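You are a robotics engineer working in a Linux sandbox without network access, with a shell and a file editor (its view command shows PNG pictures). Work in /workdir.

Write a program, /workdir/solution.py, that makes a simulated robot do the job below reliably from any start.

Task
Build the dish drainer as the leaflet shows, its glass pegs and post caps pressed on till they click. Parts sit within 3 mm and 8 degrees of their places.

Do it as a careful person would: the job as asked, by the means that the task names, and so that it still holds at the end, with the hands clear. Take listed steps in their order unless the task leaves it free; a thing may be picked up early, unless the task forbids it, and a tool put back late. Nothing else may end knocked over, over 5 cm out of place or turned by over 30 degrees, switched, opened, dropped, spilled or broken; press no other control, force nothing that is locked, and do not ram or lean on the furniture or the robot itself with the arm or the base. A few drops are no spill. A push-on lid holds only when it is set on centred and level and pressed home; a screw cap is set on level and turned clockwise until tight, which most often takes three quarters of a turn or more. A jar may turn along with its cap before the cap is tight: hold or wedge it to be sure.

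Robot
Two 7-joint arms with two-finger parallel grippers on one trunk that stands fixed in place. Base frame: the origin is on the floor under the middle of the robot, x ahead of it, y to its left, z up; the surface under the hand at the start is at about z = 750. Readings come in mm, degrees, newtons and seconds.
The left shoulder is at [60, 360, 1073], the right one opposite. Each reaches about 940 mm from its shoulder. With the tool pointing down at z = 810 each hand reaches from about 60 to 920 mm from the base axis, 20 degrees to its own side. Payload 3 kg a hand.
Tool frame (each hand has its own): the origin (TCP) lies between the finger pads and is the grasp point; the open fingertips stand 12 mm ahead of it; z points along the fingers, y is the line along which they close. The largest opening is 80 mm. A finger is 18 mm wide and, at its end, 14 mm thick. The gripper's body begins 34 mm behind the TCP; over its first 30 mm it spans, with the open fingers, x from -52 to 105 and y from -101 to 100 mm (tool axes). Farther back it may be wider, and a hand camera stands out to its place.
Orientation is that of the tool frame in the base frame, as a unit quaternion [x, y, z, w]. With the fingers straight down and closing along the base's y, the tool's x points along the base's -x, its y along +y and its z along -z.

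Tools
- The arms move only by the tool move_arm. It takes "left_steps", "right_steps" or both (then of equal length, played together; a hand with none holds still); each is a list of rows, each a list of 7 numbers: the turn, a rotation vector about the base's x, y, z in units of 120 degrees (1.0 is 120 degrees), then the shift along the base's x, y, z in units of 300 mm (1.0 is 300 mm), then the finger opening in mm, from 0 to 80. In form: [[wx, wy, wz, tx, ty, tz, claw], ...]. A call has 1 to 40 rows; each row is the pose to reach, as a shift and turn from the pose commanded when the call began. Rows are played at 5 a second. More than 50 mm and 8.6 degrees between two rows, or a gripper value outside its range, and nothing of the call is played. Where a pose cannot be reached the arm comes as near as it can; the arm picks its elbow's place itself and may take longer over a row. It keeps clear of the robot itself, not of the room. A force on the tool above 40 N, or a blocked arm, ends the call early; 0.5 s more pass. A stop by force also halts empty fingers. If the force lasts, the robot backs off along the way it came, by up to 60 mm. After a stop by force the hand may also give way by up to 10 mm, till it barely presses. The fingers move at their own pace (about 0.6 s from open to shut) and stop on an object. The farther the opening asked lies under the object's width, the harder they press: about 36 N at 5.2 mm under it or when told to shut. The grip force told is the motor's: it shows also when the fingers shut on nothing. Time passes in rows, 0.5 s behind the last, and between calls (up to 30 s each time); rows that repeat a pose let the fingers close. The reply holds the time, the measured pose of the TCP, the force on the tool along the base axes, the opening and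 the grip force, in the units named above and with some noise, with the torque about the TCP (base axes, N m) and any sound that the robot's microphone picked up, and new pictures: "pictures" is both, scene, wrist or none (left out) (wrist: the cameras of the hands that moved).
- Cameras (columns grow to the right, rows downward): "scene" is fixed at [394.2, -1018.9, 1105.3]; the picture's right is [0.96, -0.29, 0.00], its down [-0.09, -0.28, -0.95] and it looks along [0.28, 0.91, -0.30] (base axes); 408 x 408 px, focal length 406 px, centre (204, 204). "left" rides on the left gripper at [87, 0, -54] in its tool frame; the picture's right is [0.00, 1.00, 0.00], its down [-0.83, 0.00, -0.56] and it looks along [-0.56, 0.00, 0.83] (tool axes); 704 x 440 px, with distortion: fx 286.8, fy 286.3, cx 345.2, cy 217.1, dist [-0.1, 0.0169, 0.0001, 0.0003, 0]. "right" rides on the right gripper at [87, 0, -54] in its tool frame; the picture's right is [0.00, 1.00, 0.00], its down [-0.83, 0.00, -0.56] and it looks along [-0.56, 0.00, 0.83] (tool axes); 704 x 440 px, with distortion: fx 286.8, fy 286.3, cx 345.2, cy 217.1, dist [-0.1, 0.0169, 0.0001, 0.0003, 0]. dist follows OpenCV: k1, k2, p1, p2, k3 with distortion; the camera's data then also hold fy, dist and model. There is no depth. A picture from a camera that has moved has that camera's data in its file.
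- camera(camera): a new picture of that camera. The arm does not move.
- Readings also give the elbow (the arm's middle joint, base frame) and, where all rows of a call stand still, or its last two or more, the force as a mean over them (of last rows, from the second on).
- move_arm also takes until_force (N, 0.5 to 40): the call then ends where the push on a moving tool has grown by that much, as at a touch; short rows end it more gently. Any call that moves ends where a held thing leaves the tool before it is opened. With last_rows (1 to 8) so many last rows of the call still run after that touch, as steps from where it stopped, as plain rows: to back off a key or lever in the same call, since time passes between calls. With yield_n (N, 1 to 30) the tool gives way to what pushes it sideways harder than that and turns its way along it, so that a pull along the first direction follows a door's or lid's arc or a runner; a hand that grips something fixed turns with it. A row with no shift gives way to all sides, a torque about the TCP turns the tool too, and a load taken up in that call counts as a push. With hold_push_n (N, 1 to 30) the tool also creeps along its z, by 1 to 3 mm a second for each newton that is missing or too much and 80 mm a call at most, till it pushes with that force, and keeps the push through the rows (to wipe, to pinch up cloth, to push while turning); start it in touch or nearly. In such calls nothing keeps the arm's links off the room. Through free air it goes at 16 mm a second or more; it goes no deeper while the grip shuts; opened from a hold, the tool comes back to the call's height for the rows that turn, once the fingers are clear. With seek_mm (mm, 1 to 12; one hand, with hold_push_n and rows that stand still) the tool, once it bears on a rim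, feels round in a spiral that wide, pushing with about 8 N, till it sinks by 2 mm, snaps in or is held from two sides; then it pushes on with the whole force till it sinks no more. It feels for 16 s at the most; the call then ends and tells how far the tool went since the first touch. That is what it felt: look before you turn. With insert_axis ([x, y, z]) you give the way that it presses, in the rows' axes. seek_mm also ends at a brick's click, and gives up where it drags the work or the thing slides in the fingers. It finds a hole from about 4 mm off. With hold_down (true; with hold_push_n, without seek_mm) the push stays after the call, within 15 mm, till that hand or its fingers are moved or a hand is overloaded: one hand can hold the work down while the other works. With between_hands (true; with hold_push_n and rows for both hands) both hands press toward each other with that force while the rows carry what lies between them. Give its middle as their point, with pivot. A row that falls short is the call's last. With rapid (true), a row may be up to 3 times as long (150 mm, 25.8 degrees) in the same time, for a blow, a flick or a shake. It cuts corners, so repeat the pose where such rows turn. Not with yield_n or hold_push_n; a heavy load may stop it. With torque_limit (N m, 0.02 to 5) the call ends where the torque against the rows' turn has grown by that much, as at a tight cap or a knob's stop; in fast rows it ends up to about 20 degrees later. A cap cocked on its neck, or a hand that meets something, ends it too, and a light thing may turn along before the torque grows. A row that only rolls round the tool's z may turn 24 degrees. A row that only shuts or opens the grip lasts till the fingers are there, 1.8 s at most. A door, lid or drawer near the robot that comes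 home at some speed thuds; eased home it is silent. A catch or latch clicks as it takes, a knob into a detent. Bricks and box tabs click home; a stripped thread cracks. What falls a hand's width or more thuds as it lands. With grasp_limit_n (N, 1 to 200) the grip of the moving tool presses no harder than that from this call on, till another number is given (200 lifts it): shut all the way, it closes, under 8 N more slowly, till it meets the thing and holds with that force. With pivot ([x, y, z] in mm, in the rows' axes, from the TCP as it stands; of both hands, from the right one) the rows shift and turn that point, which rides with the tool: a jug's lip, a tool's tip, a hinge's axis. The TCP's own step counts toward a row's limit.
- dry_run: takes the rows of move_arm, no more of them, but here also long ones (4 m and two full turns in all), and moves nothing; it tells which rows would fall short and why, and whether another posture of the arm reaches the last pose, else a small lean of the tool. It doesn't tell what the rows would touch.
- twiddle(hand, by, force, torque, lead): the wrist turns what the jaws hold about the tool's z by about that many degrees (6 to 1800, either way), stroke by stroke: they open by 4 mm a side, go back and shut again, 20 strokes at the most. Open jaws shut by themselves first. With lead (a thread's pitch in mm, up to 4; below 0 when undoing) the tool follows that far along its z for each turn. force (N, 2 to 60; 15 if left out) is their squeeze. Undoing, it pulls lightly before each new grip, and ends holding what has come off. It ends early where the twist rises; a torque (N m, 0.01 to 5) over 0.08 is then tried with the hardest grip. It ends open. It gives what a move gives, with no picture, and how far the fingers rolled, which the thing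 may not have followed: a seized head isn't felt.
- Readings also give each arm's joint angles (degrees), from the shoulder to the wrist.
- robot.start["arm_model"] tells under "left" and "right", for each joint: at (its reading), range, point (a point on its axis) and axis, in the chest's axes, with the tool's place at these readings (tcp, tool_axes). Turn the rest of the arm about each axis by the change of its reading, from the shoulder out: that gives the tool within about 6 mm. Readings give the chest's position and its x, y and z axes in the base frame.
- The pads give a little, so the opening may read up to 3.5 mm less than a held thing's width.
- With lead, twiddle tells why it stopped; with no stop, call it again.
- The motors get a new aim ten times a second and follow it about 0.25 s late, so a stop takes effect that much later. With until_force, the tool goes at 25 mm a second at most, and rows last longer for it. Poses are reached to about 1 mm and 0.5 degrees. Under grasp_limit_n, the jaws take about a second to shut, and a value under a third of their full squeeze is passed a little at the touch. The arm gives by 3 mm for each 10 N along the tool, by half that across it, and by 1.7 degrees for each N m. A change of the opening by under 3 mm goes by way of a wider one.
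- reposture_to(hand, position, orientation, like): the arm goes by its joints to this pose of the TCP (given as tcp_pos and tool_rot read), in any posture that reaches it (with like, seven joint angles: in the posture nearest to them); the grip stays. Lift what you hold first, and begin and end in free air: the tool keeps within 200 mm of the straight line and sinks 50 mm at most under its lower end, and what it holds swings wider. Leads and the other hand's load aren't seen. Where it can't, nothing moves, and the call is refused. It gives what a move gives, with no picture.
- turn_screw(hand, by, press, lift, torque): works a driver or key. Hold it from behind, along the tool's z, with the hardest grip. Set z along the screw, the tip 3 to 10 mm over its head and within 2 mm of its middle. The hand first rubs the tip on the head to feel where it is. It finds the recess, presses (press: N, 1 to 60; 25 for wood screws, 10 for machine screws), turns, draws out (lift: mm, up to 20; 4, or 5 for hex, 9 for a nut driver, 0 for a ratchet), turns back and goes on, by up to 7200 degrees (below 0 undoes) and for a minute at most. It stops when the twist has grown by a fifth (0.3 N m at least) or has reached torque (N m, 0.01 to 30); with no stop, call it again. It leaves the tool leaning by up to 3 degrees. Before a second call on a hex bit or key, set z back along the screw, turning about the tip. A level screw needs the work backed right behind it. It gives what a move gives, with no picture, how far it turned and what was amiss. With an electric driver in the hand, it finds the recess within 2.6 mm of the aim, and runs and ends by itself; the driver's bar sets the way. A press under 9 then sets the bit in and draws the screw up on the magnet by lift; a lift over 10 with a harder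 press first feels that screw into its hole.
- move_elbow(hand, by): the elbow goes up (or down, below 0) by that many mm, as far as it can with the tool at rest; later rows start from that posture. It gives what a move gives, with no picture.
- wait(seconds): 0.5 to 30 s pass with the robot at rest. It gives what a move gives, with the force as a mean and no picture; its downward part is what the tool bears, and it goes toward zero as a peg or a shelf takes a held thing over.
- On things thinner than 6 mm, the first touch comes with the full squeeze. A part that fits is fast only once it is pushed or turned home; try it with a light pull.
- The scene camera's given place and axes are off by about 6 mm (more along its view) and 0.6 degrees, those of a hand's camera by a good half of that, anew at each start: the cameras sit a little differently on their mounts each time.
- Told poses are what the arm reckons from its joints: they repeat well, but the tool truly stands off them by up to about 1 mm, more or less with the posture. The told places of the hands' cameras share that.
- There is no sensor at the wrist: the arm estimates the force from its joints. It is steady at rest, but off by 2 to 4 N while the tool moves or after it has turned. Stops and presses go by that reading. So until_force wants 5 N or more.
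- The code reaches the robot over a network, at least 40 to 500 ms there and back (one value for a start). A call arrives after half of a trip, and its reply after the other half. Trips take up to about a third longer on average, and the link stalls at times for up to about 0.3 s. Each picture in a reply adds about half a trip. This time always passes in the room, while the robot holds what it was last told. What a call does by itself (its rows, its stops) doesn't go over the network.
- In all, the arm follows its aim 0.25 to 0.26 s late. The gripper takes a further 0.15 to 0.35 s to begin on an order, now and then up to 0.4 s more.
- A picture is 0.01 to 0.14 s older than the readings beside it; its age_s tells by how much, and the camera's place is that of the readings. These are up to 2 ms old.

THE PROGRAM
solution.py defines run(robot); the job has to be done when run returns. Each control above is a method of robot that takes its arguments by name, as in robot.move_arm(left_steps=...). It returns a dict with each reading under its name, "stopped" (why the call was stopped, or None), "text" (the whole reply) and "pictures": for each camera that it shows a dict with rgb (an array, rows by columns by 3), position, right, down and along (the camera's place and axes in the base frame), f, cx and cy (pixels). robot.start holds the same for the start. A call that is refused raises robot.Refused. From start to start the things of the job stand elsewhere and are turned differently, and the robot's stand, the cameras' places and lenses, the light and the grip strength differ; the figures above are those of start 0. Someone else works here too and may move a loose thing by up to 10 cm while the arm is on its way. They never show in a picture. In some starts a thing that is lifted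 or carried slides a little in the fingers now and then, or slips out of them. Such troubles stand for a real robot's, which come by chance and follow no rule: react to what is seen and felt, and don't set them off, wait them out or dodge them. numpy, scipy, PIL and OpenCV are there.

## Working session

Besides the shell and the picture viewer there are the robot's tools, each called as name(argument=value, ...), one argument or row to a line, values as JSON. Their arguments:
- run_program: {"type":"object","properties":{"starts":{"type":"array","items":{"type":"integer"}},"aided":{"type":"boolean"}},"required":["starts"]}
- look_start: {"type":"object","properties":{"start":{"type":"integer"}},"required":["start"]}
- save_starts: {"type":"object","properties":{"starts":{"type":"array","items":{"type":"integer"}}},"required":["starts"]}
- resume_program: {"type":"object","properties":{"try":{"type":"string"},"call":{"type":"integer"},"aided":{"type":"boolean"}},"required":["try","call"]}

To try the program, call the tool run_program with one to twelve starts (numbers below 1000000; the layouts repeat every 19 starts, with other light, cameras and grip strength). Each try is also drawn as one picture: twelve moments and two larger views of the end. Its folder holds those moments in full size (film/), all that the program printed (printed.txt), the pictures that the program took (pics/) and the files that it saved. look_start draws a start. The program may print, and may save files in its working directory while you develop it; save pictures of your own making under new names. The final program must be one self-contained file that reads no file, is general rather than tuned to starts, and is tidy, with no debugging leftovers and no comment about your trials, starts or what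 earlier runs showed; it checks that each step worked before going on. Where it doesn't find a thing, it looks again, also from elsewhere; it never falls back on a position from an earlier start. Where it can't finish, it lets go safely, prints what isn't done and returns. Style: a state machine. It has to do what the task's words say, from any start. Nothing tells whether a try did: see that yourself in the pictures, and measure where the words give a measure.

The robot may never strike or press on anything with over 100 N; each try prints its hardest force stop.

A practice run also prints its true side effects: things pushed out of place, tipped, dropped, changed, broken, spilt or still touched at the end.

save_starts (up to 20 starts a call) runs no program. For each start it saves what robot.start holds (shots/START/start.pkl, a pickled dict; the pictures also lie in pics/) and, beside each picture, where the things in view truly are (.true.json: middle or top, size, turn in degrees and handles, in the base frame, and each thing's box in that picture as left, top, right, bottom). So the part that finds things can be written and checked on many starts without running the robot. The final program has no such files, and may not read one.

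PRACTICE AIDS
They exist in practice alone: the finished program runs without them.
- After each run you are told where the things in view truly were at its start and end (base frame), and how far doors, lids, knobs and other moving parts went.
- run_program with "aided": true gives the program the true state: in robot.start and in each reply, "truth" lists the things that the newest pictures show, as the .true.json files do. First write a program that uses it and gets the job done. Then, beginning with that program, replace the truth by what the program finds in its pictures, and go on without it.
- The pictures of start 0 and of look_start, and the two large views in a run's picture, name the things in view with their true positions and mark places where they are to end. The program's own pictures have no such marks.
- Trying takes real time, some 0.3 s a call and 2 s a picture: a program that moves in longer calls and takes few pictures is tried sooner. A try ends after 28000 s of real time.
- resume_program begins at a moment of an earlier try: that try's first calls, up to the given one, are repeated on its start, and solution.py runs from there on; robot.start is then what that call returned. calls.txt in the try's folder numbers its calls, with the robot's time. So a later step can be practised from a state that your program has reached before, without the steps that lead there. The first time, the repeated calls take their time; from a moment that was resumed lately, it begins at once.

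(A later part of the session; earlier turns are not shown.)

```bash
cd /workdir && cat src/d_vision.py
```

```text
# ---------------------------------------------------------------- pictures

# Bounds of log(red / green) and log(blue / green), counted from the table's wood.
COLOURS = {
    "wood": ((-0.08, 0.10), (-0.13, 0.075)),
    "green": ((-0.52, -0.235), (0.0, 0.235)),
    "teal": ((-9.0, -0.52), (0.08, 0.42)),
    "cream": ((-0.20, -0.04), (0.07, 0.245)),
    "grey": ((-0.26, -0.09), (0.20, 0.42)),
    "steel": ((-0.45, 0.05), (0.0, 0.45)),
    "blue": ((-2.0, -0.1), (0.46, 3.0)),
    "yellow": ((-0.1, 3.0), (-3.0, -0.2)),
}
VIEW_ERROR = (0.35, 0.35, 0.3, 0.04, 0.04, 0.04)
ARM_ERROR = (1.5, 1.5, 1.5, 0.2, 0.2, 0.2)
FIXED = (0, 0, 0, 0, 0, 0)
IN_HAND = 125                   # what is nearer to a camera than this lies between its fingers


def sample(image, pixels, how=cv2.INTER_LINEAR):
    """The image at any array of pixel places."""
    count = pixels.size // 2
    grid = np.zeros((count // 1024 + 1, 1024, 2), np.float32)
    grid.reshape(-1, 2)[:count] = pixels.reshape(-1, 2)
    values = cv2.remap(image, grid, None, how, borderMode=cv2.BORDER_REPLICATE)
    return values.reshape(-1, *image.shape[2:])[:count].reshape(pixels.shape[:-1] + image.shape[2:])


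class Camera:
    """What is known of one hand's camera: its place on the tool and how it renders the table's wood."""
    NOMINAL = pose((86.7, 0, -53.6), turn((0, -34.2, 0)) @ turn((0, 0, 90)))

    def __init__(self):
        self.mount = self.NOMINAL
        self.wood = np.zeros(2)


class View:
    """One picture of a hand camera, with the pose of the tool that took it and the bodies of the other hand."""

    def __init__(self, camera, picture, tool, opening, screens=()):
        self.camera, self.tool, self.screens = camera, tool, screens
        self.gripper = finger_shape(opening)
        self.gripper.solids.append(HAND.solids[0])
        self.focal = np.array([picture["f"], picture.get("fy", picture["f"])])
        self.centre = np.array([picture["cx"], picture["cy"]]) - 0.5
        self.distortion = picture.get("dist", np.zeros(5))
        rgb = np.asarray(picture["rgb"], np.float32)
        self.size = np.array(rgb.shape[1::-1])
        self.tone = np.log(cv2.GaussianBlur(rgb, (0, 0), 0.6) / np.float32(np.percentile(rgb, 90) + 1) + 0.3)
        smooth = np.log(cv2.GaussianBlur(rgb, (0, 0), 1.1) + 4)
        self.chroma, self.light = smooth[..., ::2] - smooth[..., 1:2], smooth[..., 1]
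        self._colours, self._clear = {}, None

    @property
    def eye(self):
        return self.tool @ self.camera.mount

    def colour(self, name):
        """How well each pixel matches a material, from 0 to 1."""
        if name == "shine":
            return self.shine
        if name not in self._colours:
            low, high = np.array(COLOURS[name]).T + self.camera.wood
            inside = np.minimum(self.chroma - low, high - self.chroma).min(-1)
            self._colours[name] = np.clip(0.5 + inside / 0.05, 0, 1).astype(np.float32)
        return self._colours[name]

    @cached_property
    def shine(self):
        """Steel that mirrors the ceiling: grey, and narrower or brighter than a tray."""
        grey = self.colour("grey")
        wide = cv2.morphologyEx(cv2.medianBlur((255 * grey).astype(np.uint8), 9), cv2.MORPH_OPEN, np.ones((31, 31)))
        gleam = self.light - cv2.medianBlur((40 * self.light).astype(np.uint8), 55) / np.float32(40)
        return grey * np.maximum(cv2.dilate(wide, np.ones((5, 5))) < 100, np.clip(5 * gleam - 0.7, 0, 1))

    def project(self, points):
        """Pixels of points in the camera's frame, and which of them fall in the picture."""
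        depth = np.maximum(points[..., 2], 1)
        x, y = points[..., 0] / depth, points[..., 1] / depth
        k1, k2, p1, p2, k3 = self.distortion
        r = np.minimum(x * x + y * y, 4)
        scale = 1 + r * (k1 + r * (k2 + r * k3))
        u = (x * (scale + 2 * p1 * y + 2 * p2 * x) + p2 * r) * self.focal[0] + self.centre[0]
        v = (y * (scale + 2 * p1 * y + 2 * p2 * x) + p1 * r) * self.focal[1] + self.centre[1]
        inside = (u > 5) & (v > 5) & (u < self.size[0] - 6) & (v < self.size[1] - 6)
        return np.stack([u, v], -1), inside & (depth > 20) & (r < 4)

    def clear(self, pixels):
        """Which pixels the hand's own fingers leave free."""
        if self._clear is None:
            grid = np.mgrid[:self.size[1]:4, :self.size[0]:4][::-1].transpose(1, 2, 0)
            rays = cv2.undistortPoints(((grid - self.centre) / self.focal).reshape(-1, 1, 2), np.eye(3),
                                       np.array(self.distortion))[:, 0]
            far = apply(self.camera.mount, 400 * np.c_[rays, np.ones(len(rays))])
            hidden = self.gripper.hides(far, self.camera.mount[:3, 3], 1.0)
            self._clear = 1 - hidden.reshape(grid.shape[:2]).astype(np.float32)
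        return sample(self._clear, pixels / 4) > 0.9

    def sees(self, points, screens):
        return unscreened(self.eye[:3, 3], points, [*screens, *self.screens])

    def edges(self, at, points, tangents):
        """Pixels, outward normals and visibility of edge samples of a body posed in the camera's frame."""
        pixels, inside = self.project(apply_each(at, points))
        along = unit(self.project(apply_each(at, points + 0.5 * tangents))[0] - pixels)
        return pixels, along[..., ::-1] * [-1, 1], inside

    def find_edges(self, pixels, normals, cues, reach):
        """For each sample the way along its normal to the likeliest edge, and that edge's strength."""
        steps = np.arange(-reach - 1, reach + 1.01, 0.5)
        line = pixels[:, None] + steps[:, None] * normals[:, None]
        aside = 1.2 * (normals[:, ::-1] * [-1, 1])[:, None]
        profile = sum(sample(self.tone, line + k * aside, cv2.INTER_CUBIC) for k in (-1, 0, 1)) / 3
        slope = contrast(profile[:, :-2] - profile[:, 2:], cues[:, None])
        before, here, after, steps = slope[:, :-2], slope[:, 1:-1], slope[:, 2:], steps[2:-2]
        merit = ((here >= before) & (here > after) & (here > 0.02)) * np.sqrt(here)
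        merit = merit * np.exp(-0.5 * (steps / (0.6 * reach)) ** 2)
        best = np.arange(len(pixels)), merit.argmax(1)
        bend = np.minimum(before[best] - 2 * here[best] + after[best], -1e-6)
        way = steps[best[1]] + np.clip(0.25 * (before[best] - after[best]) / bend, -0.5, 0.5)
        return way, here[best] * (merit[best] > 0)


def contrast(difference, cues):
    signed = np.maximum(dot(difference, cues), 0)
    return np.where(cues.any(-1), signed, norm(difference))


def unscreened(eye, points, screens):
    """Which points no body, given as (shape, pose), hides from an eye."""
    free, rays = np.ones(len(points), bool), unit(points - eye)
    for shape, at in screens:
        centre, radius = shape.bounds
        near = free & (norm(np.cross(rays, apply(at, centre) - eye)) < radius)
        if near.any():
            back = inverse(at)
            free[near] = ~shape.hides(apply(back, points[near] - 3 * rays[near]), apply(back, eye), 1.0)
    return free


def best_views(views, point, count=4):
    """The nearest views that have a point in the picture."""
    showing = [view for view in views if view.project(apply(inverse(view.eye), point))[1]]
    return sorted(showing, key=lambda view: norm(view.eye[:3, 3] - point))[:count]


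# ---------------------------------------------------------------- fitting shapes to pictures

class Estimate:
    """A pose with its expected errors (mm and degrees, in its own axes); a zero holds that freedom fixed."""

    def __init__(self, at, spread=FIXED, pivot=np.eye(4)):
        self.prior, self.back = at @ pivot, inverse(pivot)
        self.spread = np.array(spread, float)
        self.free = np.flatnonzero(self.spread)
        self.change, self.at = np.zeros(6), at

    def set(self, change):
        self.change, self.at = change, nudged(self.prior, change) @ self.back


class Sighting:
    """A body in a view. After adjust, count samples were in sight and hits of them lay on an edge."""

    def __init__(self, view, shape, body, screens=(), tool=None, mount=None):
        self.view, self.shape, self.body = view, shape, body
        self.tool = tool or Estimate(view.tool, VIEW_ERROR)
        self.mount = mount or Estimate(view.camera.mount)
        self.count = self.hits = 0
        points = shape.outline(inverse(self.placed())[:3, 3])[0]
        self.open = view.sees(apply(body.at, points), screens)
        if body is not tool:
            self.open &= ~view.gripper.hides(apply(inverse(view.tool) @ body.at, points), view.camera.mount[:3, 3], -0.4)

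    def placed(self):
        return inverse(self.tool.at @ self.mount.at) @ self.body.at

    def equations(self, reach, columns):
        """Weighted rows that tie the free numbers to the edges found within so many pixels."""
        at = self.placed()
        eye = inverse(at)[:3, 3]
        points, tangents, facing = self.shape.outline(eye)
        pixels, normals, inside = self.view.edges(at, points, tangents)
        seen = self.open & facing & inside & ~self.shape.hides(points, eye, -0.4)
        seen &= self.view.clear(pixels) | (norm(points - eye) < IN_HAND)
        points, pixels, normals = points[seen], pixels[seen], normals[seen]
        way, strength = self.view.find_edges(pixels, normals, self.shape.edges[seen, 12:15], reach)
        on_edge = np.abs(way) < np.maximum(0.9, 0.65 * self.view.focal[0] / norm(points - eye))
        self.count, self.hits = len(way), np.sum(on_edge * np.minimum(strength / 0.04, 1))
        scale = max(0.6, reach / 2.5)
        weight = np.sqrt(np.minimum(strength / 0.08, 1)) / (1 + (way / scale) ** 2) / (1.5 * scale)
        rows = np.zeros((len(way), len(columns)))
        for estimate in {self.body, self.tool, self.mount}:
            change = estimate.change
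            for k in estimate.free:
                estimate.set(change + 0.01 * np.eye(6)[k])
                moved = self.view.project(apply(self.placed(), points))[0] - pixels
                rows[:, columns[estimate, k]] = dot(moved, normals) / 0.01
            estimate.set(change)
        return rows * weight[:, None], way * weight


def adjust(sightings, reaches=(6, 5, 4, 3, 2, 2, 2)):
    """Move all estimates together until the shapes' edges lie on those of the pictures."""
    estimates = list(dict.fromkeys(e for s in sightings for e in (s.body, s.tool, s.mount)))
    columns = {key: n for n, key in enumerate((e, k) for e in estimates for k in e.free)}
    stiffness = np.array([e.spread[k] ** -2 for e, k in columns])
    for reach in reaches:
        matrix, vector = np.diag(stiffness), -stiffness * [e.change[k] for e, k in columns]
        for sighting in sightings:
            rows, way = sighting.equations(reach, columns)
            matrix, vector = matrix + rows.T @ rows, vector + rows.T @ way
        sightings = [s for s in sightings if s.count]
        step = np.linalg.solve(matrix, vector)
        for e in estimates:
            e.set(e.change + [step[columns[e, k]] if e.spread[k] else 0 for k in range(6)])


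def agreement(sightings):
    """The share of the edge samples in sight that the pictures bear out."""
    return sum(s.hits for s in sightings) / (sum(s.count for s in sightings) + 4)


def fit(shape, at, spread, views, screens=(), pivot=np.eye(4), reaches=(6, 5, 4, 3, 2, 2, 2)):
    body = Estimate(at, spread, pivot)
    sightings = [Sighting(view, shape, body, screens) for view in views]
    adjust(sightings, reaches)
    return body.at, agreement(sightings)


def fit_closely(shape, at, spread, views, screens, pivot):
    """A fit that is led by the colour cues, and ends on whatever edges are there."""
    body = Estimate(at, spread, pivot)
    adjust([Sighting(view, shape, body, screens) for view in views], (5, 4, 3))
    sightings = [Sighting(view, shape.plain, body, screens) for view in views]
    adjust(sightings, (2, 2))
    return body.at, agreement(sightings)


def rate(shape, colour, poses, views, reach, screens=()):
    """For many poses at once, how well colour and contrast bear out the shape's edges, from 0 to 1."""
    poses = np.asarray(poses)
    total, count = np.zeros(len(poses)), np.zeros(len(poses))
    for view in views:
        at = inverse(view.eye) @ poses
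        if not view.project(apply(at[0], shape.edges[:, :3]))[1].any():
            continue
        eyes = -np.einsum("nji,nj->ni", at[:, :3, :3], at[:, :3, 3])
        points, tangents, facing = shape.outline(eyes[:, None])
        pixels, normals, seen = view.edges(at, points, tangents)
        seen &= facing & view.sees(apply(poses[0], points[0]), screens)
        inner, outer = pixels - reach * normals, pixels + reach * normals
        step = sample(view.tone, inner) - sample(view.tone, outer)
        merit = np.tanh(contrast(step, shape.edges[:, 12:15]) / 0.2)
        if colour:
            seen &= view.clear(pixels) | (norm(points - eyes[:, None]) < IN_HAND)
            merit = np.maximum(merit, np.tanh(norm(step) / 0.2) * (1 - sample(view.colour(colour), outer)))
            merit *= np.maximum(sample(view.colour(colour), inner), shape.edges[:, 13] < 0)
        total, count = total + np.sum(merit * seen, 1), count + seen.sum(1)
    return total / (np.maximum(count, 0.8 * count[0]) + 0.1 * len(shape.edges))


def search(shape, colour, at, spread, views, screens=(), pivot=np.eye(4)):
    """The best rated pose round about a rough one, by ever narrower draws."""
    random, spread = np.random.default_rng(0), np.array(spread, float)
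    for scale, reach in ((1, 4), (0.7, 4), (0.45, 3), (0.25, 2.5), (0.12, 2)):
        draws = random.normal(size=(25 * np.count_nonzero(spread), 6)) * spread * scale
        draws[0] = 0
        poses = at @ pivot @ nudges(draws) @ inverse(pivot)
        at = poses[rate(shape.sketch, colour, poses, views, reach, screens).argmax()]
    return at


def calibrate_on_fingers(camera, views):
    """Place a camera on its tool from where the open fingertips show, and note its colour of the wood."""
    marks = fingertip_marks(80)
    shifts = np.mgrid[-9:9.1:1.2, -7:7.1:1.0, -10:10.1:1.0].reshape(3, -1).T
    poses = np.tile(np.eye(4), (len(shifts), 1, 1))
    poses[:, :3, 3] = shifts
    merit = sum(rate(marks, None, view.tool @ poses, [view], 3) for view in views[:3])
    mount = Estimate(shifted(camera.mount, -shifts[merit.argmax()]), (2, 2, 2, 0.2, 0.2, 0.2))
    adjust(finger_sightings(views, mount))
    camera.mount = mount.at
    chroma = np.concatenate([view.chroma[:280:4, ::4].reshape(-1, 2) for view in views])
    warmth = chroma[:, 0] - chroma[:, 1]
    camera.wood = np.median(chroma[warmth > np.percentile(warmth, 70)], 0)


def calibrate_on_base(base, views):
    """Refine the cameras' places until all views agree on the base; gives the base's pose."""
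    body, sightings = Estimate(base, (5, 5, 0.3, 0, 0, 2)), []
    mounts = {view.camera: Estimate(view.camera.mount, (2, 2, 2, 0.3, 0.3, 0.3)) for view in views}
    for view in views:
        mount = mounts[view.camera]
        sightings += [Sighting(view, BASE, body, mount=mount), *finger_sightings([view], mount)]
    adjust(sightings)
    for camera, mount in mounts.items():
        camera.mount = mount.at
    return body.at


def finger_sightings(views, mount):
    tool = Estimate(np.eye(4))
    return [Sighting(view, fingertip_marks(80), tool, (), tool, mount) for view in views]


# ---------------------------------------------------------------- maps of the table

CELL = 2.5
MAP_X, MAP_Y = np.mgrid[200:1080:CELL, -720:820:CELL]


def colour_map(views, colour, height, screens=()):
    """How well each spot of a level plane shows a material, over the views that see it (NaN: none does)."""
    points = np.dstack([MAP_X, MAP_Y, 0 * MAP_X + height])
    total, weight = 0, 0
    for view in views:
        local = apply(inverse(view.eye), points)
        pixels, seen = view.project(local)
        seen[seen] = view.sees(points[seen], screens)
        trust = (seen & view.clear(pixels)) * (300 / norm(local)) ** 4
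        total, weight = total + trust * sample(view.colour(colour), pixels), weight + trust
    return np.where(weight > 0.02, total / (weight + 1e-9), np.nan).astype(np.float32)


def patches(chart, length, width, count, yaws):
    """The best places (x, y, yaw) for a rectangle that the map fills and whose surroundings it leaves empty."""
    chart, border = np.nan_to_num(chart), 10
    reach = np.ceil((np.hypot(length, width) / 2 + border) / CELL) * CELL
    x, y = np.mgrid[-reach:reach + 1:CELL, -reach:reach + 1:CELL]
    best, best_yaw = np.full(chart.shape, -1, np.float32), np.zeros(chart.shape)
    for yaw in yaws:
        cos, sin = np.cos(np.radians(yaw)), np.sin(np.radians(yaw))
        out = np.maximum(np.abs(x * cos + y * sin) - length / 2, np.abs(y * cos - x * sin) - width / 2)
        inside, around = out <= 0, (out > 2) & (out < border)
        merit = cv2.filter2D(chart, -1, inside / inside.sum() - 0.7 * around / around.sum(),
                             borderType=cv2.BORDER_CONSTANT)
        best_yaw[merit > best] = yaw
        best = np.maximum(best, merit)
    found = []
    while len(found) < count and best.max() > 0.15:
        cell = np.unravel_index(best.argmax(), best.shape)
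        found.append((MAP_X[cell], MAP_Y[cell], best_yaw[cell]))
        local = apply(inverse(flat(*found[-1][:2], 0, found[-1][2])), np.dstack([MAP_X, MAP_Y, 0 * MAP_X]))
        best[(np.abs(local[..., 0]) < 0.6 * length + 5) & (np.abs(local[..., 1]) < 0.6 * width + 5)] = -1
    return found


class Cloud:
    """How well each point in the space round a spot shows a material that no known body accounts for."""
    STEP = 4.0

    def __init__(self, views, colour, spot, known, floor):
        self.origin = np.array([spot[0] - 180, spot[1] - 180, TABLE - self.STEP])
        points = self.origin + self.STEP * np.moveaxis(np.mgrid[:91, :91, :40], 0, -1)
        total, count = 0, 0
        for view in views:
            match = view.colour(colour).copy()
            for shape, at in known:
                for solid in shape.solids:
                    corners, inside = view.project(apply(inverse(view.eye) @ at, solid.skin(20)))
                    if inside.any():
                        cv2.fillConvexPoly(match, cv2.convexHull(corners.round().astype(np.int32)), 0.4)
            pixels, seen = view.project(apply(inverse(view.eye), points))
            seen &= view.clear(pixels)
            total, count = total + seen * sample(cv2.dilate(match, np.ones((3, 3))), pixels), count + seen
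        merit = (total / np.maximum(count, 3)) ** 2 - (points[..., 2] < floor.height(points, [0])[0] - self.STEP)
        self.merit = np.pad(merit[1:-1, 1:-1, 1:-1], 1, constant_values=-1)

    def rate(self, poses, points):
        cells = np.round((apply_each(poses, points) - self.origin) / self.STEP).astype(int)
        return self.merit.take(np.ravel_multi_index(np.moveaxis(cells, -1, 0), self.merit.shape, "clip")).mean(-1)

    def poses(self, shape, count):
        """Unlike poses, turned any way, in which a shape lies best within the cloud."""
        random, points = np.random.default_rng(0), shape.skin(8)
        points = points[random.permutation(len(points))[:60]]
        odds = np.maximum(self.merit.ravel(), 1e-3) ** 4
        cells = np.transpose(np.unravel_index(random.choice(odds.size, 60000, p=odds / odds.sum()), self.merit.shape))
        poses = nudges(np.c_[self.origin + self.STEP * cells, turn_of(Rotation.random(len(cells), 0).as_matrix())])
        poses[:, :3, 3] = apply_each(poses, -random.choice(points, (len(poses), 1)))[:, 0]
        poses = poses[np.argsort(-self.rate(poses, points[:30]))[:150]]
        for scale in (1, 0.7, 0.5, 0.35, 0.25):
            steps = nudges(np.vstack([np.zeros(6), random.normal(size=(60, 6)) * (5, 5, 5, 10, 10, 10) * scale]))
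            tries = poses[:, None] @ (pose(points.mean(0)) @ steps @ pose(-points.mean(0)))
            poses = tries[np.arange(len(poses)), self.rate(tries, points).argmax(1)]
        poses, found = poses[np.argsort(-self.rate(poses, points))], []
        while len(poses) and len(found) < count:
            found.append(poses[0])
            poses = poses[norm(apply_each(poses - poses[0], points)).mean(1) > 0.3 * shape.bounds[1]]
        return found


def footprint(shape, at, margin):
    """The cells of the map under a body."""
    cells = np.round((apply(at, shape.skin(30))[:, 1::-1] - (MAP_Y[0, 0], MAP_X[0, 0])) / CELL).astype(np.int32)
    outside = cv2.fillConvexPoly(np.ones(MAP_X.shape, np.uint8), cv2.convexHull(cells), 0)
    return cv2.distanceTransform(outside, cv2.DIST_L2, 3) * CELL <= margin
```

```bash
cd /workdir && cat src/e_scene.py
```

```text
class Relief:
    """The height of whatever stands on each spot, on a grid twice as fine as the maps."""
    STEP = CELL / 2
    ORIGIN = np.array([MAP_X[0, 0], MAP_Y[0, 0]])

    def __init__(self, ground, bodies):
        self.layers = [np.kron(ground, np.ones((2, 2))).astype(np.float32)]
        for shape, at in bodies:
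            for solid in shape.solids:
                self._raise(solid, at)

    def _cells(self, points):
        return [((points[..., k] - self.ORIGIN[k]) / self.STEP + 0.5).astype(int).clip(0, size - 1)
                for k, size in enumerate(self.layers[0].shape)]

    def _raise(self, solid, at):
        corners = apply(at, solid.centre) + np.outer((-1, 1), np.abs(at[:3, :3]) @ solid.half)
        window = tuple(slice(low, high + 1) for low, high in self._cells(corners))
        spots = np.dstack([*(np.mgrid[window] * self.STEP + self.ORIGIN[:, None, None]), 0 * self.layers[0][window]])
        enter, leave = solid.crossing(apply(inverse(at), spots), at[2, :3], 0)
        self.layers[0][window] = np.maximum(self.layers[0][window], leave * (leave > enter))

    def height(self, points, margins):
        """For each margin, the greatest height within about so many mm of each point."""
        while len(self.layers) <= round(max(margins) / self.STEP):
            form = cv2.MORPH_RECT if len(self.layers) % 2 == 0 else cv2.MORPH_CROSS
            self.layers.append(cv2.dilate(self.layers[-1], cv2.getStructuringElement(form, (3, 3))))
        rows, columns = self._cells(np.asarray(points))
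        cells = rows * self.layers[0].shape[1] + columns
        return np.array([self.layers[round(margin / self.STEP)].take(cells) for margin in margins])

    def depth(self, points, margins):
        """For each margin, how far each set of points has to rise to be clear."""
        return (self.height(points, margins) - points[..., 2]).max(-1)


# ---------------------------------------------------------------- what stands where

# The merits from which a part is worth a closer look, is taken to be there, and leaves no doubt about its pose.
LIKELY, SURE, CLEAR = 0.42, 0.52, 0.65


@dataclass(eq=False)
class Part:
    kind: Kind
    at: np.ndarray
    merit: float = 0.0
    moves: int = 0              # how often it has been set down elsewhere
    failed: tuple = ()          # poses of the tool that did not get it

    @property
    def centre(self):
        return (self.at @ self.kind.middle)[:3, 3]

    @property
    def tilt(self):
        return angle(self.at[:3, 2], UP)

    @property
    def pivot(self):
        """The frame at its middle that is level, with x along its length."""
        length = self.at[:3, 2] if self.kind.is_round else self.at[:3, 0]
        return inverse(self.at) @ flat(*self.centre, np.degrees(np.arctan2(length[1], length[0])))

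    def overlaps(self, other):
        points = apply(inverse(other.at) @ self.at, self.kind.hull.skin(6))
        return other.kind.hull.holds(points, 2).mean() > 0.2

    def searched(self, views, spread, screens):
        """The part at the best rated pose round about."""
        shape, colour, views = self.kind.shape, self.kind.colour, best_views(views, self.centre)
        at = search(shape, colour, self.at, spread, views, screens, self.pivot)
        return Part(self.kind, at, rate(shape, colour, [at], views, 2, screens)[0])

    def fitted(self, views, spread, screens):
        """The part with its edges drawn onto those of the pictures."""
        shape, colour, views = self.kind.shape, self.kind.colour, best_views(views, self.centre)
        at, quality = fit_closely(shape, self.at, spread, views, screens, self.pivot)
        return Part(self.kind, at, (quality + rate(shape, colour, [at], views, 2, screens)[0]) / 2)

    def settled(self, views, screens):
        """The part resting squarely, unless the pictures clearly show it propped on something."""
        square = self.fitted(views, self.kind.slack(False), screens)
        if square.merit > 0.9:
            return square
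        spread = self.kind.slack(True)
        propped = square.searched(views, spread, screens).fitted(views, spread, screens)
        propped.merit -= 0.04
        return max(square, propped, key=lambda part: part.merit)


def reviewed(part, views, screens):
    """A known part as close pictures show it, whichever way up it turns out to be."""
    kind = part.kind
    spread = kind.slack(part.tilt % 90 > 1)
    best = max(part.fitted(views, spread, screens), part.searched(views, spread, screens).settled(views, screens),
               key=lambda rival: rival.merit)
    if kind in (CAP, CUP) and best.merit < 0.85:
        level = part.centre[2] - kind.extent(part.at)[2] / 2
        poses = [kind.resting(posture, *part.centre[:2], level, yaw) for posture in kind.postures
                 for yaw in (range(0, 360, 45) if posture is LYING else [0])]
        other = best_of([Part(kind, at).searched(views, kind.slack(False), screens) for at in poses], views, screens)
        best = max(best, other, key=lambda rival: rival.merit)
    if kind in (POST, PEG) and best.tilt > 20:
        poses = [nudged(best.at @ kind.middle, (0, 0, along, flip, 0, 0)) @ inverse(kind.middle)
                 for along in range(-36, 37, 6) for flip in (0, 180)]
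        best = max((Part(kind, at).fitted(views, spread, screens) for at in poses), key=lambda rival: rival.merit)
    return best


def best_of(rivals, views, screens):
    """The best settled one of several rough poses of a part."""
    rivals = sorted(rivals, key=lambda part: -part.merit)[:3]
    return max((part.settled(views, screens) for part in rivals), key=lambda part: part.merit)


class Scene:
    """The table, the things that stay where they are, the drainer so far, and the loose parts."""

    def __init__(self):
        self.base = None
        self.ground = self.table = None
        self.inland = None          # how far each spot lies from the table's edges
        self.trays, self.leaflet = [], []
        self.loose = []
        self.ruled_out = []         # what looked like a part from afar, and is none
        self.fitted = []            # (kind, seat)

    def parts(self, without=None):
        """The loose and the fitted parts, as (kind, pose)."""
        return ([(part.kind, part.at) for part in self.loose if part is not without]
                + [(kind, self.base @ seat) for kind, seat in self.fitted])

    def bodies(self, without=None, hulls=False):
        """All that stands on the table, as (shape, pose)."""
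        parts = [(kind.hull if hulls else kind.shape, at) for kind, at in self.parts(without)]
        return [(BASE, self.base), *self.trays, *self.leaflet, *parts]

    def relief(self, without=None, more=()):
        return Relief(self.ground, [*self.bodies(without, hulls=True), *more])

    def when_due(self, kind):
        """The scene as it will be once the steps before this kind's are done."""
        later, earlier = copy.copy(self), KINDS[:KINDS.index(kind)]
        later.loose = [part for part in self.loose if part.kind not in earlier]
        later.fitted = self.fitted + [(other, seat) for other in earlier for seat in self.open_seats(other)]
        return later

    def open_seats(self, kind):
        return [seat for seat in dict(STEPS)[kind] if not any(seat is taken for _, taken in self.fitted)]

    def stock(self, kind):
        return [part for part in self.loose if part.kind is kind]

    def missing(self, kind):
        return len(self.open_seats(kind)) - len(self.stock(kind))

    def find_base(self, views):
        """Look for the base all over the table."""
        tries = []
        for x, y, yaw in patches(colour_map(views, "green", TABLE + FLOOR), 300, 190, 1, range(0, 180, 3)):
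            tries += [search(BASE, None, flat(x, y, TABLE, yaw + k), (4, 4, 0, 0, 0, 1.5), views) for k in (0, 180)]
        if not tries:
            return False
        best = tries[rate(BASE, None, tries, views, 2).argmax()]
        at, quality = fit(BASE, best, (5, 5, 0, 0, 0, 2), views)
        if quality > 0.35:
            self.base = at
        return quality > 0.35

    def track_base(self, views, more=()):
        """Follow the drainer, which slides easily, and tie the other hand's views to the first one by it."""
        if not views:
            return False
        frame = Shape()
        frame.join(BASE, np.eye(4))
        for kind, seat in self.fitted:
            if kind in FRAME:
                frame.join(kind.shape, seat)
        screens = [body for body in self.bodies()[1:] if body[0] not in [kind.shape for kind in FRAME]] + list(more)
        for reach, least in ((0, 0.5), (5, 0.5), (12, 0.5), (0, 0.4)):
            at = search(frame, None, self.base, (reach, reach, 0, 0, 0, reach / 3), views, screens) if reach else self.base
            body = Estimate(flat(*at[:2, 3], TABLE, heading(at)), (3, 3, 0.7, 0.1, 0.1, 1))
            errors = [FIXED] + [VIEW_ERROR if view.camera is views[0].camera else ARM_ERROR for view in views[1:]]
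            sightings = [Sighting(view, frame, body, screens, Estimate(view.tool, error))
                         for view, error in zip(views, errors)]
            adjust(sightings)
            self.quality = [agreement([s]) for s in sightings]
            if agreement(sightings) > least:
                self.base = body.at
                for sighting in sightings:
                    sighting.view.tool = sighting.tool.at
                return True
        return False

    def seat_pose(self, kind, seat, views, more=()):
        """Where a part belongs now; the tips of the posts that it goes on are looked up, as posts have some play."""
        at = self.base @ seat
        posts = [self.base @ place for other, place in self.fitted if other is POST
                 and kind.hull.holds(apply(inverse(seat), [[*place[:2, 3], seat[2, 3] + 1]]), 0)[0]]
        if not posts:
            return at
        screens = [body for body in self.bodies() if body[0] is not POST.shape] + list(more)
        seen = [fit(POST.shape, post, (0.3, 0.3, 0.3, 0.6, 0.6, 0), views, screens)[0] for post in posts]
        due, found = (apply_each(inverse(at) @ np.array(poses), POST.size[2] * UP[None])[:, 0] for poses in (posts, seen))
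        yaw = np.degrees(np.cross(due, found)[:, 2].sum() / (np.sum(due[:, :2] ** 2) + 1))
        return at @ flat(*(found - due).mean(0)[:2], 0, yaw)

    def chart_room(self, views):
        """Find the table's edges, the wall with its window sill, the trays, the leaflet and the cloths."""
        wood = colour_map(views, "wood", TABLE)
        bare = ndimage.binary_opening(wood > 0.6, iterations=3)
        rows, columns = MAP_X[bare.sum(1) > 40, 0], MAP_Y[0, bare.sum(0) > 40]
        front, right, wall = rows.min(), columns.min(), columns.max()
        self.table = (MAP_X > front) & (MAP_Y > right) & (MAP_Y < wall)
        self.inland = (ndimage.distance_transform_edt(self.table) * CELL).astype(np.float32)
        self.ground = np.full(MAP_X.shape, TABLE)
        self.ground[(MAP_Y > wall - 55) & (MAP_X < front + 130)] = TABLE + 250
        self.ground[MAP_Y > wall] = TABLE + 2000

        self.trays = []
        spots = patches(colour_map(views, "grey", TABLE + PLATE) * self.table, 312, 208, 2, range(-30, 31, 3))
        for shape, (x, y, yaw) in zip((TRAY, RAIL_TRAY), sorted(spots, key=lambda spot: -spot[1])):
            self.trays.append((shape, search(shape, "grey", flat(x, y, TABLE, yaw), (8, 8, 0, 0, 0, 2), views)))
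        self.refit_trays(views)

        covered = np.nan_to_num(1 - wood, nan=1) * (MAP_X > front + 380)
        tries = [flat(x, y, TABLE, yaw) for x in np.arange(380, 560, 5) + front
                 for y in np.arange(right + 210, wall - 210, 10) for yaw in range(-20, 21, 2)]
        sheet, around = np.mgrid[4:40:8, -200:201:20, :1], np.mgrid[-36:0:8, -200:201:20, :1]
        beside = np.mgrid[-10:30:2, -222:223:444, :1]
        merit = 0
        for points, weight in ((sheet, 2), (around, -1), (beside, -0.5)):
            cells = (apply_each(np.array(tries), points.reshape(3, -1).T)[..., :2] - Relief.ORIGIN) / CELL
            merit = merit + weight * sample(covered, cells[..., ::-1]).mean(1)
        at = search(LEAFLET, None, tries[merit.argmax()] @ LEAFLET_LEAN, (3, 8, 0, 0, 0, 1), views,
                    pivot=inverse(LEAFLET_LEAN))
        self.leaflet = [(LEAFLET, at)]

        for colour in ("blue", "yellow"):
            cloth = ndimage.binary_closing(colour_map(views, colour, TABLE + 12) * self.table > 0.5, iterations=4)
            inside = ndimage.distance_transform_edt(ndimage.binary_opening(cloth, iterations=3)) * CELL
            self.ground = np.maximum(self.ground, TABLE + np.minimum(4 * inside, 25))

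    def refit_trays(self, views):
        screens = [(part.kind.hull, part.at) for part in self.loose]
        self.trays = [(shape, fit(shape, at, (5, 5, 0, 0, 0, 2), views, screens)[0]) for shape, at in self.trays]

    def lookalikes(self, kind):
        """The leaflet and the known parts that could pass for this kind by their colour."""
        colours = (kind.colour, "cream") if kind is POST else (kind.colour,)
        return self.leaflet + [(other.shape, at) for other, at in self.parts() if other.colour in colours]

    def guesses(self, kind, views, count):
        """Rough poses of a kind of part, from where its colour shows."""
        relief = Relief(self.ground, [(BASE, self.base), *self.trays])
        open_ground = ndimage.binary_dilation(self.table, iterations=1 if kind.is_round else 30)
        open_ground &= (self.ground < TABLE + 500) & ~footprint(*self.leaflet[0], 0)
        screens = self.lookalikes(kind)
        if kind.colour == "green":
            open_ground &= ~footprint(BASE, self.base, 3)
        for posture in kind.postures:
            length, width, height = kind.extent(posture)
            chart = open_ground * np.minimum(*(colour_map(views, kind.trace, TABLE + 5 + share * height, screens)
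                                               for share in (0.25, 0.8)))
            yaws = [0] if abs(length - width) < 1 else range(0, 180, 45 if length < 30 > width else 3)
            for x, y, yaw in patches(chart, length, width, count, yaws):
                level = min(relief.height((x, y), [0])[0], TABLE + 25)
                ends_differ = posture is LYING and length < 150
                for more in range(0, 360, 90 if kind in (CAP, HOOP) else 180) if ends_differ else [0]:
                    yield kind.resting(posture, x, y, level, yaw + more)

    def find(self, kind, views, spot=None, least=LIKELY):
        """Add the parts of a kind that the pictures show and that are not known yet; near a spot, in any pose."""
        screens, found = self.bodies(), []
        packed = [Part(kind, at @ place) for shape, at in self.trays if shape is TRAY for place in PACKED.get(kind, ())]
        self._adopt([part.fitted(views, (2, 2, 0.3, 0, 0, 1), screens) for part in packed], SURE)
        if not self.missing(kind):
            return
        rough = [Part(kind, at).searched(views, kind.slack(False), screens)
                 for at in self.guesses(kind, views, self.missing(kind) + 2)]
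        rough.sort(key=lambda part: -part.merit)
        while rough and len(found) < self.missing(kind) + 2:
            rivals = [part for part in rough if norm(part.centre - rough[0].centre) < 15]
            found.append(best_of(rivals, views, screens))
            rough = [part for part in rough if part not in rivals]
        found.sort(key=lambda part: -part.merit)
        doubtful = [part.centre for part in found[:self.missing(kind)] if part.merit < CLEAR]
        if spot is not None:
            doubtful = [spot] + [centre for centre in doubtful if norm((centre - spot)[:2]) > 130]
        for centre in doubtful:
            found += self.tumbled(kind, best_views(views, centre, 6), centre)
        self._adopt(found, least)

    def tumbled(self, kind, views, spot):
        """Parts that may have come to lie near a spot."""
        known = self.lookalikes(kind) + [(BASE, self.base)] * (kind.colour == "green")
        cloud = Cloud(views, kind.trace, spot, known, Relief(self.ground, [(BASE, self.base), *self.leaflet]))
        screens, spread = self.bodies(), kind.slack(True)
        poses = cloud.poses(kind.shape, 10) + [self.base @ seat for seat in self.open_seats(kind)]
        return [Part(kind, at).searched(views, spread, screens).fitted(views, spread, screens) for at in poses]

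    def _adopt(self, parts, least):
        """Take on the best of the parts that are neither afloat, nor sunk, nor in the place of another."""
        self.tried = parts
        floor, relief = Relief(0 * self.ground + TABLE, [(BASE, self.base)]), self.relief()
        for part in sorted(parts, key=lambda part: -part.merit):
            afloat = relief.depth(apply(part.at, part.kind.hull.skin(5)), [2.5])[0] < -6
            if afloat or floor.height(part.centre, [0])[0] > part.centre[2] - min(part.kind.size) / 2 + 5:
                continue
            known = [Part(*entry) for entry in self.parts()] + self.ruled_out * bool(part.merit < CLEAR)
            if part.merit > least and self.missing(part.kind) and not any(part.overlaps(other) for other in known):
                self.loose.append(part)

    def off_base(self, part):
        """How far a part's middle lies outside the base."""
        return max(np.abs(apply(inverse(self.base), part.centre)[:2]) - (150, 95))

    def seat_of(self, part):
        """The open seat that a part sits in, if any."""
        for seat in self.open_seats(part.kind):
            due = nearest_alike(part.kind, self.base @ seat, part.at)
            miss = offset(due @ part.kind.middle, part.at @ part.kind.middle)
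            if norm(miss[:3]) < 2.5 and norm(miss[3:]) < 4:
                return seat
        return None

    def mark_fitted(self, part, seat):
        self.loose.remove(part)
        self.fitted.append((part.kind, seat))

    def mark_loose(self, kind, seat):
        self.fitted = [entry for entry in self.fitted if entry[1] is not seat]
        self.loose.append(Part(kind, self.base @ seat))
        return self.loose[-1]
```

```bash
cd /workdir && cat src/f_arm.py
```

```text
# ---------------------------------------------------------------- the arms

DOWN = np.diag([-1.0, 1.0, -1.0])


class Blocked(Exception):
    """A move ended short of its goal."""


class Dropped(Exception):
    """The fingers have lost what they held."""


def tool_pose(position, yaw=0.0, pitch=0.0):
    """At yaw 0 the camera looks ahead; pitch turns it further down."""
    return pose(position, turn((0, 0, yaw)) @ turn((0, pitch, 0)) @ DOWN)


def camera_pose(position, yaw, pitch):
    """The tool's pose that puts its camera at a position."""
    return tool_pose(position, yaw, pitch) @ pose(-Camera.NOMINAL[:3, 3])


def excess(value, easy, limit):
    """A cost that grows from nothing at easy, and is endless beyond the limit."""
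    share = np.maximum((value - easy) / (limit - easy), 0)
    return np.where(share > 1, np.inf, 2 * share ** 2)


class Arm:
    """One arm with its gripper and camera."""

    def __init__(self, robot, side):
        self.robot, self.side, self.sign = robot, side, 1 if side == "left" else -1
        self.shoulder = np.add(robot.start["chest position"], robot.start["arm_model"][side]["point"][0])
        self.rest = tool_pose((300, self.sign * 380, 1050))
        self.ready = tool_pose((510, self.sign * 360, 1010))    # unfolded far enough to turn the tool
        self.camera = Camera()
        self.reply = robot.start
        self.bias = np.eye(4)
        self.opening = 80.0
        self.held_width = 0.0
        self.heard = ""

    def read(self, name):
        return self.reply[f"{self.side}_{name}"]

    @property
    def reading(self):
        return pose(self.read("tcp_pos"), Rotation.from_quat(self.read("tool_rot")).as_matrix())

    @property
    def at(self):
        return self.reading @ self.bias

    @property
    def width(self):
        return self.read("gripper_width")

    @property
    def clicked(self):
        """Whether a catch was heard to take, and not to come undone since."""
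        return max(self.heard.rfind("snap"), self.heard.rfind("click")) > self.heard.rfind("pop")

    @property
    def resting(self):
        return bool(distance(self.at, self.rest) < 20)

    @property
    def bodies(self):
        """The hand and the wrist as (shape, pose)."""
        wrist = Shape()
        for x, y, z in self.posture(self.at[None])[1][0]:
            wrist.cylinder(x, y, z, z + 40, 40)
        return [(HAND, self.at), (finger_shape(self.width), self.at), (wrist, np.eye(4))]

    def span(self, x, y):
        return np.hypot(x - self.shoulder[0], y - self.shoulder[1])

    def posture(self, poses):
        """For each pose of the tool, how awkward it is with the elbow up, and points round the wrist and elbow."""
        z = poses[:, :3, 2]
        head = poses[:, :3, 3] - 207 * z - self.shoulder
        outward = unit(head * [1, 1, 0])
        link = radial = unit(outward - z * dot(outward, z)[:, None])
        for _ in range(8):
            wrist = head - 88 * link
            span, outward = norm(wrist), unit(wrist * [1, 1, 0])
            slope = np.arccos(np.clip((span ** 2 + 392.8 ** 2 - 326.6 ** 2) / (785.6 * span), -1, 1))
            slope = (slope - np.arcsin(wrist[:, 2] / span))[:, None]
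            forearm = np.cos(slope + 0.21) * outward - np.sin(slope + 0.21) * UP
            across = forearm - z * dot(forearm, z)[:, None]
            link = unit(link + unit(across) * np.sign(dot(across, radial))[:, None])
        side, hinge = np.cross(UP, outward), np.cross(link, z)
        bend = np.degrees(np.arctan2(dot(forearm, link), dot(forearm, z)))
        roll = np.degrees(np.arccos(np.clip(dot(side, hinge), -1, 1)))
        twist = -self.sign * np.degrees(np.arctan2(dot(poses[:, :3, 0], hinge), -dot(poses[:, :3, 0], link)))
        cost = (excess(span, 620, 708) + excess(span, 340, 225) + 3 * excess(bend, 25, -22) + excess(roll, 20, 85)
                + excess(np.abs((twist + 225) % 360 - 180), 100, 146)
                + excess(norm((head + self.shoulder)[:, :2] - self.rest[:2, 3] * (1, -1)), 340, 250))
        elbow = wrist - 392.8 * (np.cos(slope) * outward - np.sin(slope) * UP) - 170 * side * dot(z, side)[:, None]
        points = [wrist + self.sign * out * hinge - drop * UP for out in (-135, -60, 0, 65) for drop in (0, 58)]
        points += [head, elbow + 115 * side, (elbow + wrist) / 2 + 75 * side]
        return cost, np.stack(points, 1) + self.shoulder

    def path(self, poses, step=45.0):
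        """Poses no more than a row apart that lead through the given ones, round the way that the wrist allows."""
        keys = []
        for at in poses:
            lean = swing(-UP, at[:3, 2])
            bearing = np.degrees(np.arctan2(*(at[:3, 3] - self.shoulder)[1::-1])) - 45 * self.sign
            yaw = bearing + (heading(lean.T @ at[:3, :3] @ DOWN) - bearing + 180) % 360 - 180
            keys.append(np.r_[at[:3, 3], turn_of(lean), yaw])
        between = []
        for a, b in zip(keys, keys[1:]):
            count = max(norm((b - a)[:3]) / step, (norm((b - a)[3:6]) + abs(b[6] - a[6])) / 8)
            between.extend(np.linspace(a, b, int(count) + 2)[1:])
        return [pose(key[:3], turn(key[3:6]) @ turn((0, 0, key[6])) @ DOWN) for key in between]

    def _steps(self, path):
        start = self.at
        rows = [[*turn_of(at[:3, :3] @ start[:3, :3].T) / 120, *(at - start)[:3, 3] / 300, self.opening] for at in path]
        return {f"{self.side}_steps": np.array(rows).tolist()}

    def _take(self, reply):
        self.reply = reply
        self.heard += str(reply.get("heard", ""))
        if self.held_width and self.width < 2:
            self.held_width = 0.0
            raise Dropped

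    def play(self, path, **options):
        """Send a path; false if it was stopped."""
        for first in range(0, len(path), 22):
            self._take(self.robot.move_arm(**self._steps(path[first:first + 22]), **options))
            if self.reply["stopped"]:
                return False
        return True

    def reaches(self, poses):
        return "fall short" not in self.robot.dry_run(**self._steps(self.path([self.at, *poses])[::-3][::-1]))["text"]

    def move(self, *poses, step=45.0):
        for way in (poses, poses[-1:]):
            if not self.play(self.path([self.at, *way], step)):
                raise Blocked(self.reply["stopped"])
            miss = offset(self.at, poses[-1])
            if norm(miss[:3]) < 6 and norm(miss[3:]) < 3:
                return
            if norm(miss[:3]) > 20 or norm(self.read("force")) > 12:
                break
        raise Blocked(f"the {self.side} arm fell short")

    def touch(self, goal, force, step=4.0):
        """Move slowly until the goal or a touch; true at a touch."""
        return not self.play(self.path([self.at, goal], step), until_force=force)

    def wiggle(self, twist):
        """Bear down lightly and circle, so that a part that stands on a chamfer slides in."""
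        low = shifted(self.at, -2.5 * UP)
        phases = np.linspace(0, 4 * np.pi, 19)
        radii = 2.2 * np.sqrt(np.abs(np.sin(phases / 4)))
        self.play([low] + [flat(*low[:3, 3] + radius * np.array([np.cos(phase), np.sin(phase), 0]),
                                twist * np.sin(1.5 * phase)) @ pose(rotation=low[:3, :3])
                           for radius, phase in zip(radii, phases)])

    def settle(self, goal, points=((0, 0, 0),), within=0.5):
        """Correct the pose until points that ride with the tool stand over their places."""
        for _ in range(5):
            if norm((apply(self.at, points) - apply(goal, points)) * [1, 1, 0.5]).max() < within:
                return
            self.play([nudged(self.at, 0.65 * offset(self.at, goal))] * 2)

    def raise_elbow(self):
        """The elbow stays where earlier moves left it; put it back on top."""
        side = unit(np.cross(UP, apply(self.at, (0, 0, -207)) - self.shoulder))
        if abs(dot(side, self.read("elbow") - self.shoulder)) > 35 and abs(dot(side, self.at[:3, 2])) < 0.2:
            self._take(self.robot.move_elbow(hand=self.side, by=200))

    def unwind(self):
        """Many turns the same way round wind up the shoulder; go back to a posture like the first one."""
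        if np.abs(self.read("joint angles"))[[0, 2]].max() > 75:
            self._take(self.robot.reposture_to(hand=self.side, position=self.read("tcp_pos"),
                                               orientation=self.read("tool_rot"),
                                               like=self.robot.start[f"{self.side}_joint angles"]))

    def open(self, opening):
        self.opening, self.held_width = float(min(opening, 80)), 0.0
        for _ in range(3):
            self.play([self.at] * 2)
            if abs(self.width - self.opening) < 1.5:
                return

    def shut(self):
        self.opening = 0.0
        self.play([self.at] * 3)

    def look(self, screens=()):
        self.play([self.at] * 2, pictures="wrist")
        picture = self.reply["pictures"][self.side]
        axes = Rotation.from_matrix(np.transpose([picture[name] for name in ("right", "down", "along")])).as_matrix()
        told = pose(picture["position"], axes) @ inverse(Camera.NOMINAL)
        self.bias = inverse(self.reading) @ pose((told + self.reading)[:3, 3] / 2, told[:3, :3])
        return View(self.camera, picture, self.at, self.width, screens)
```

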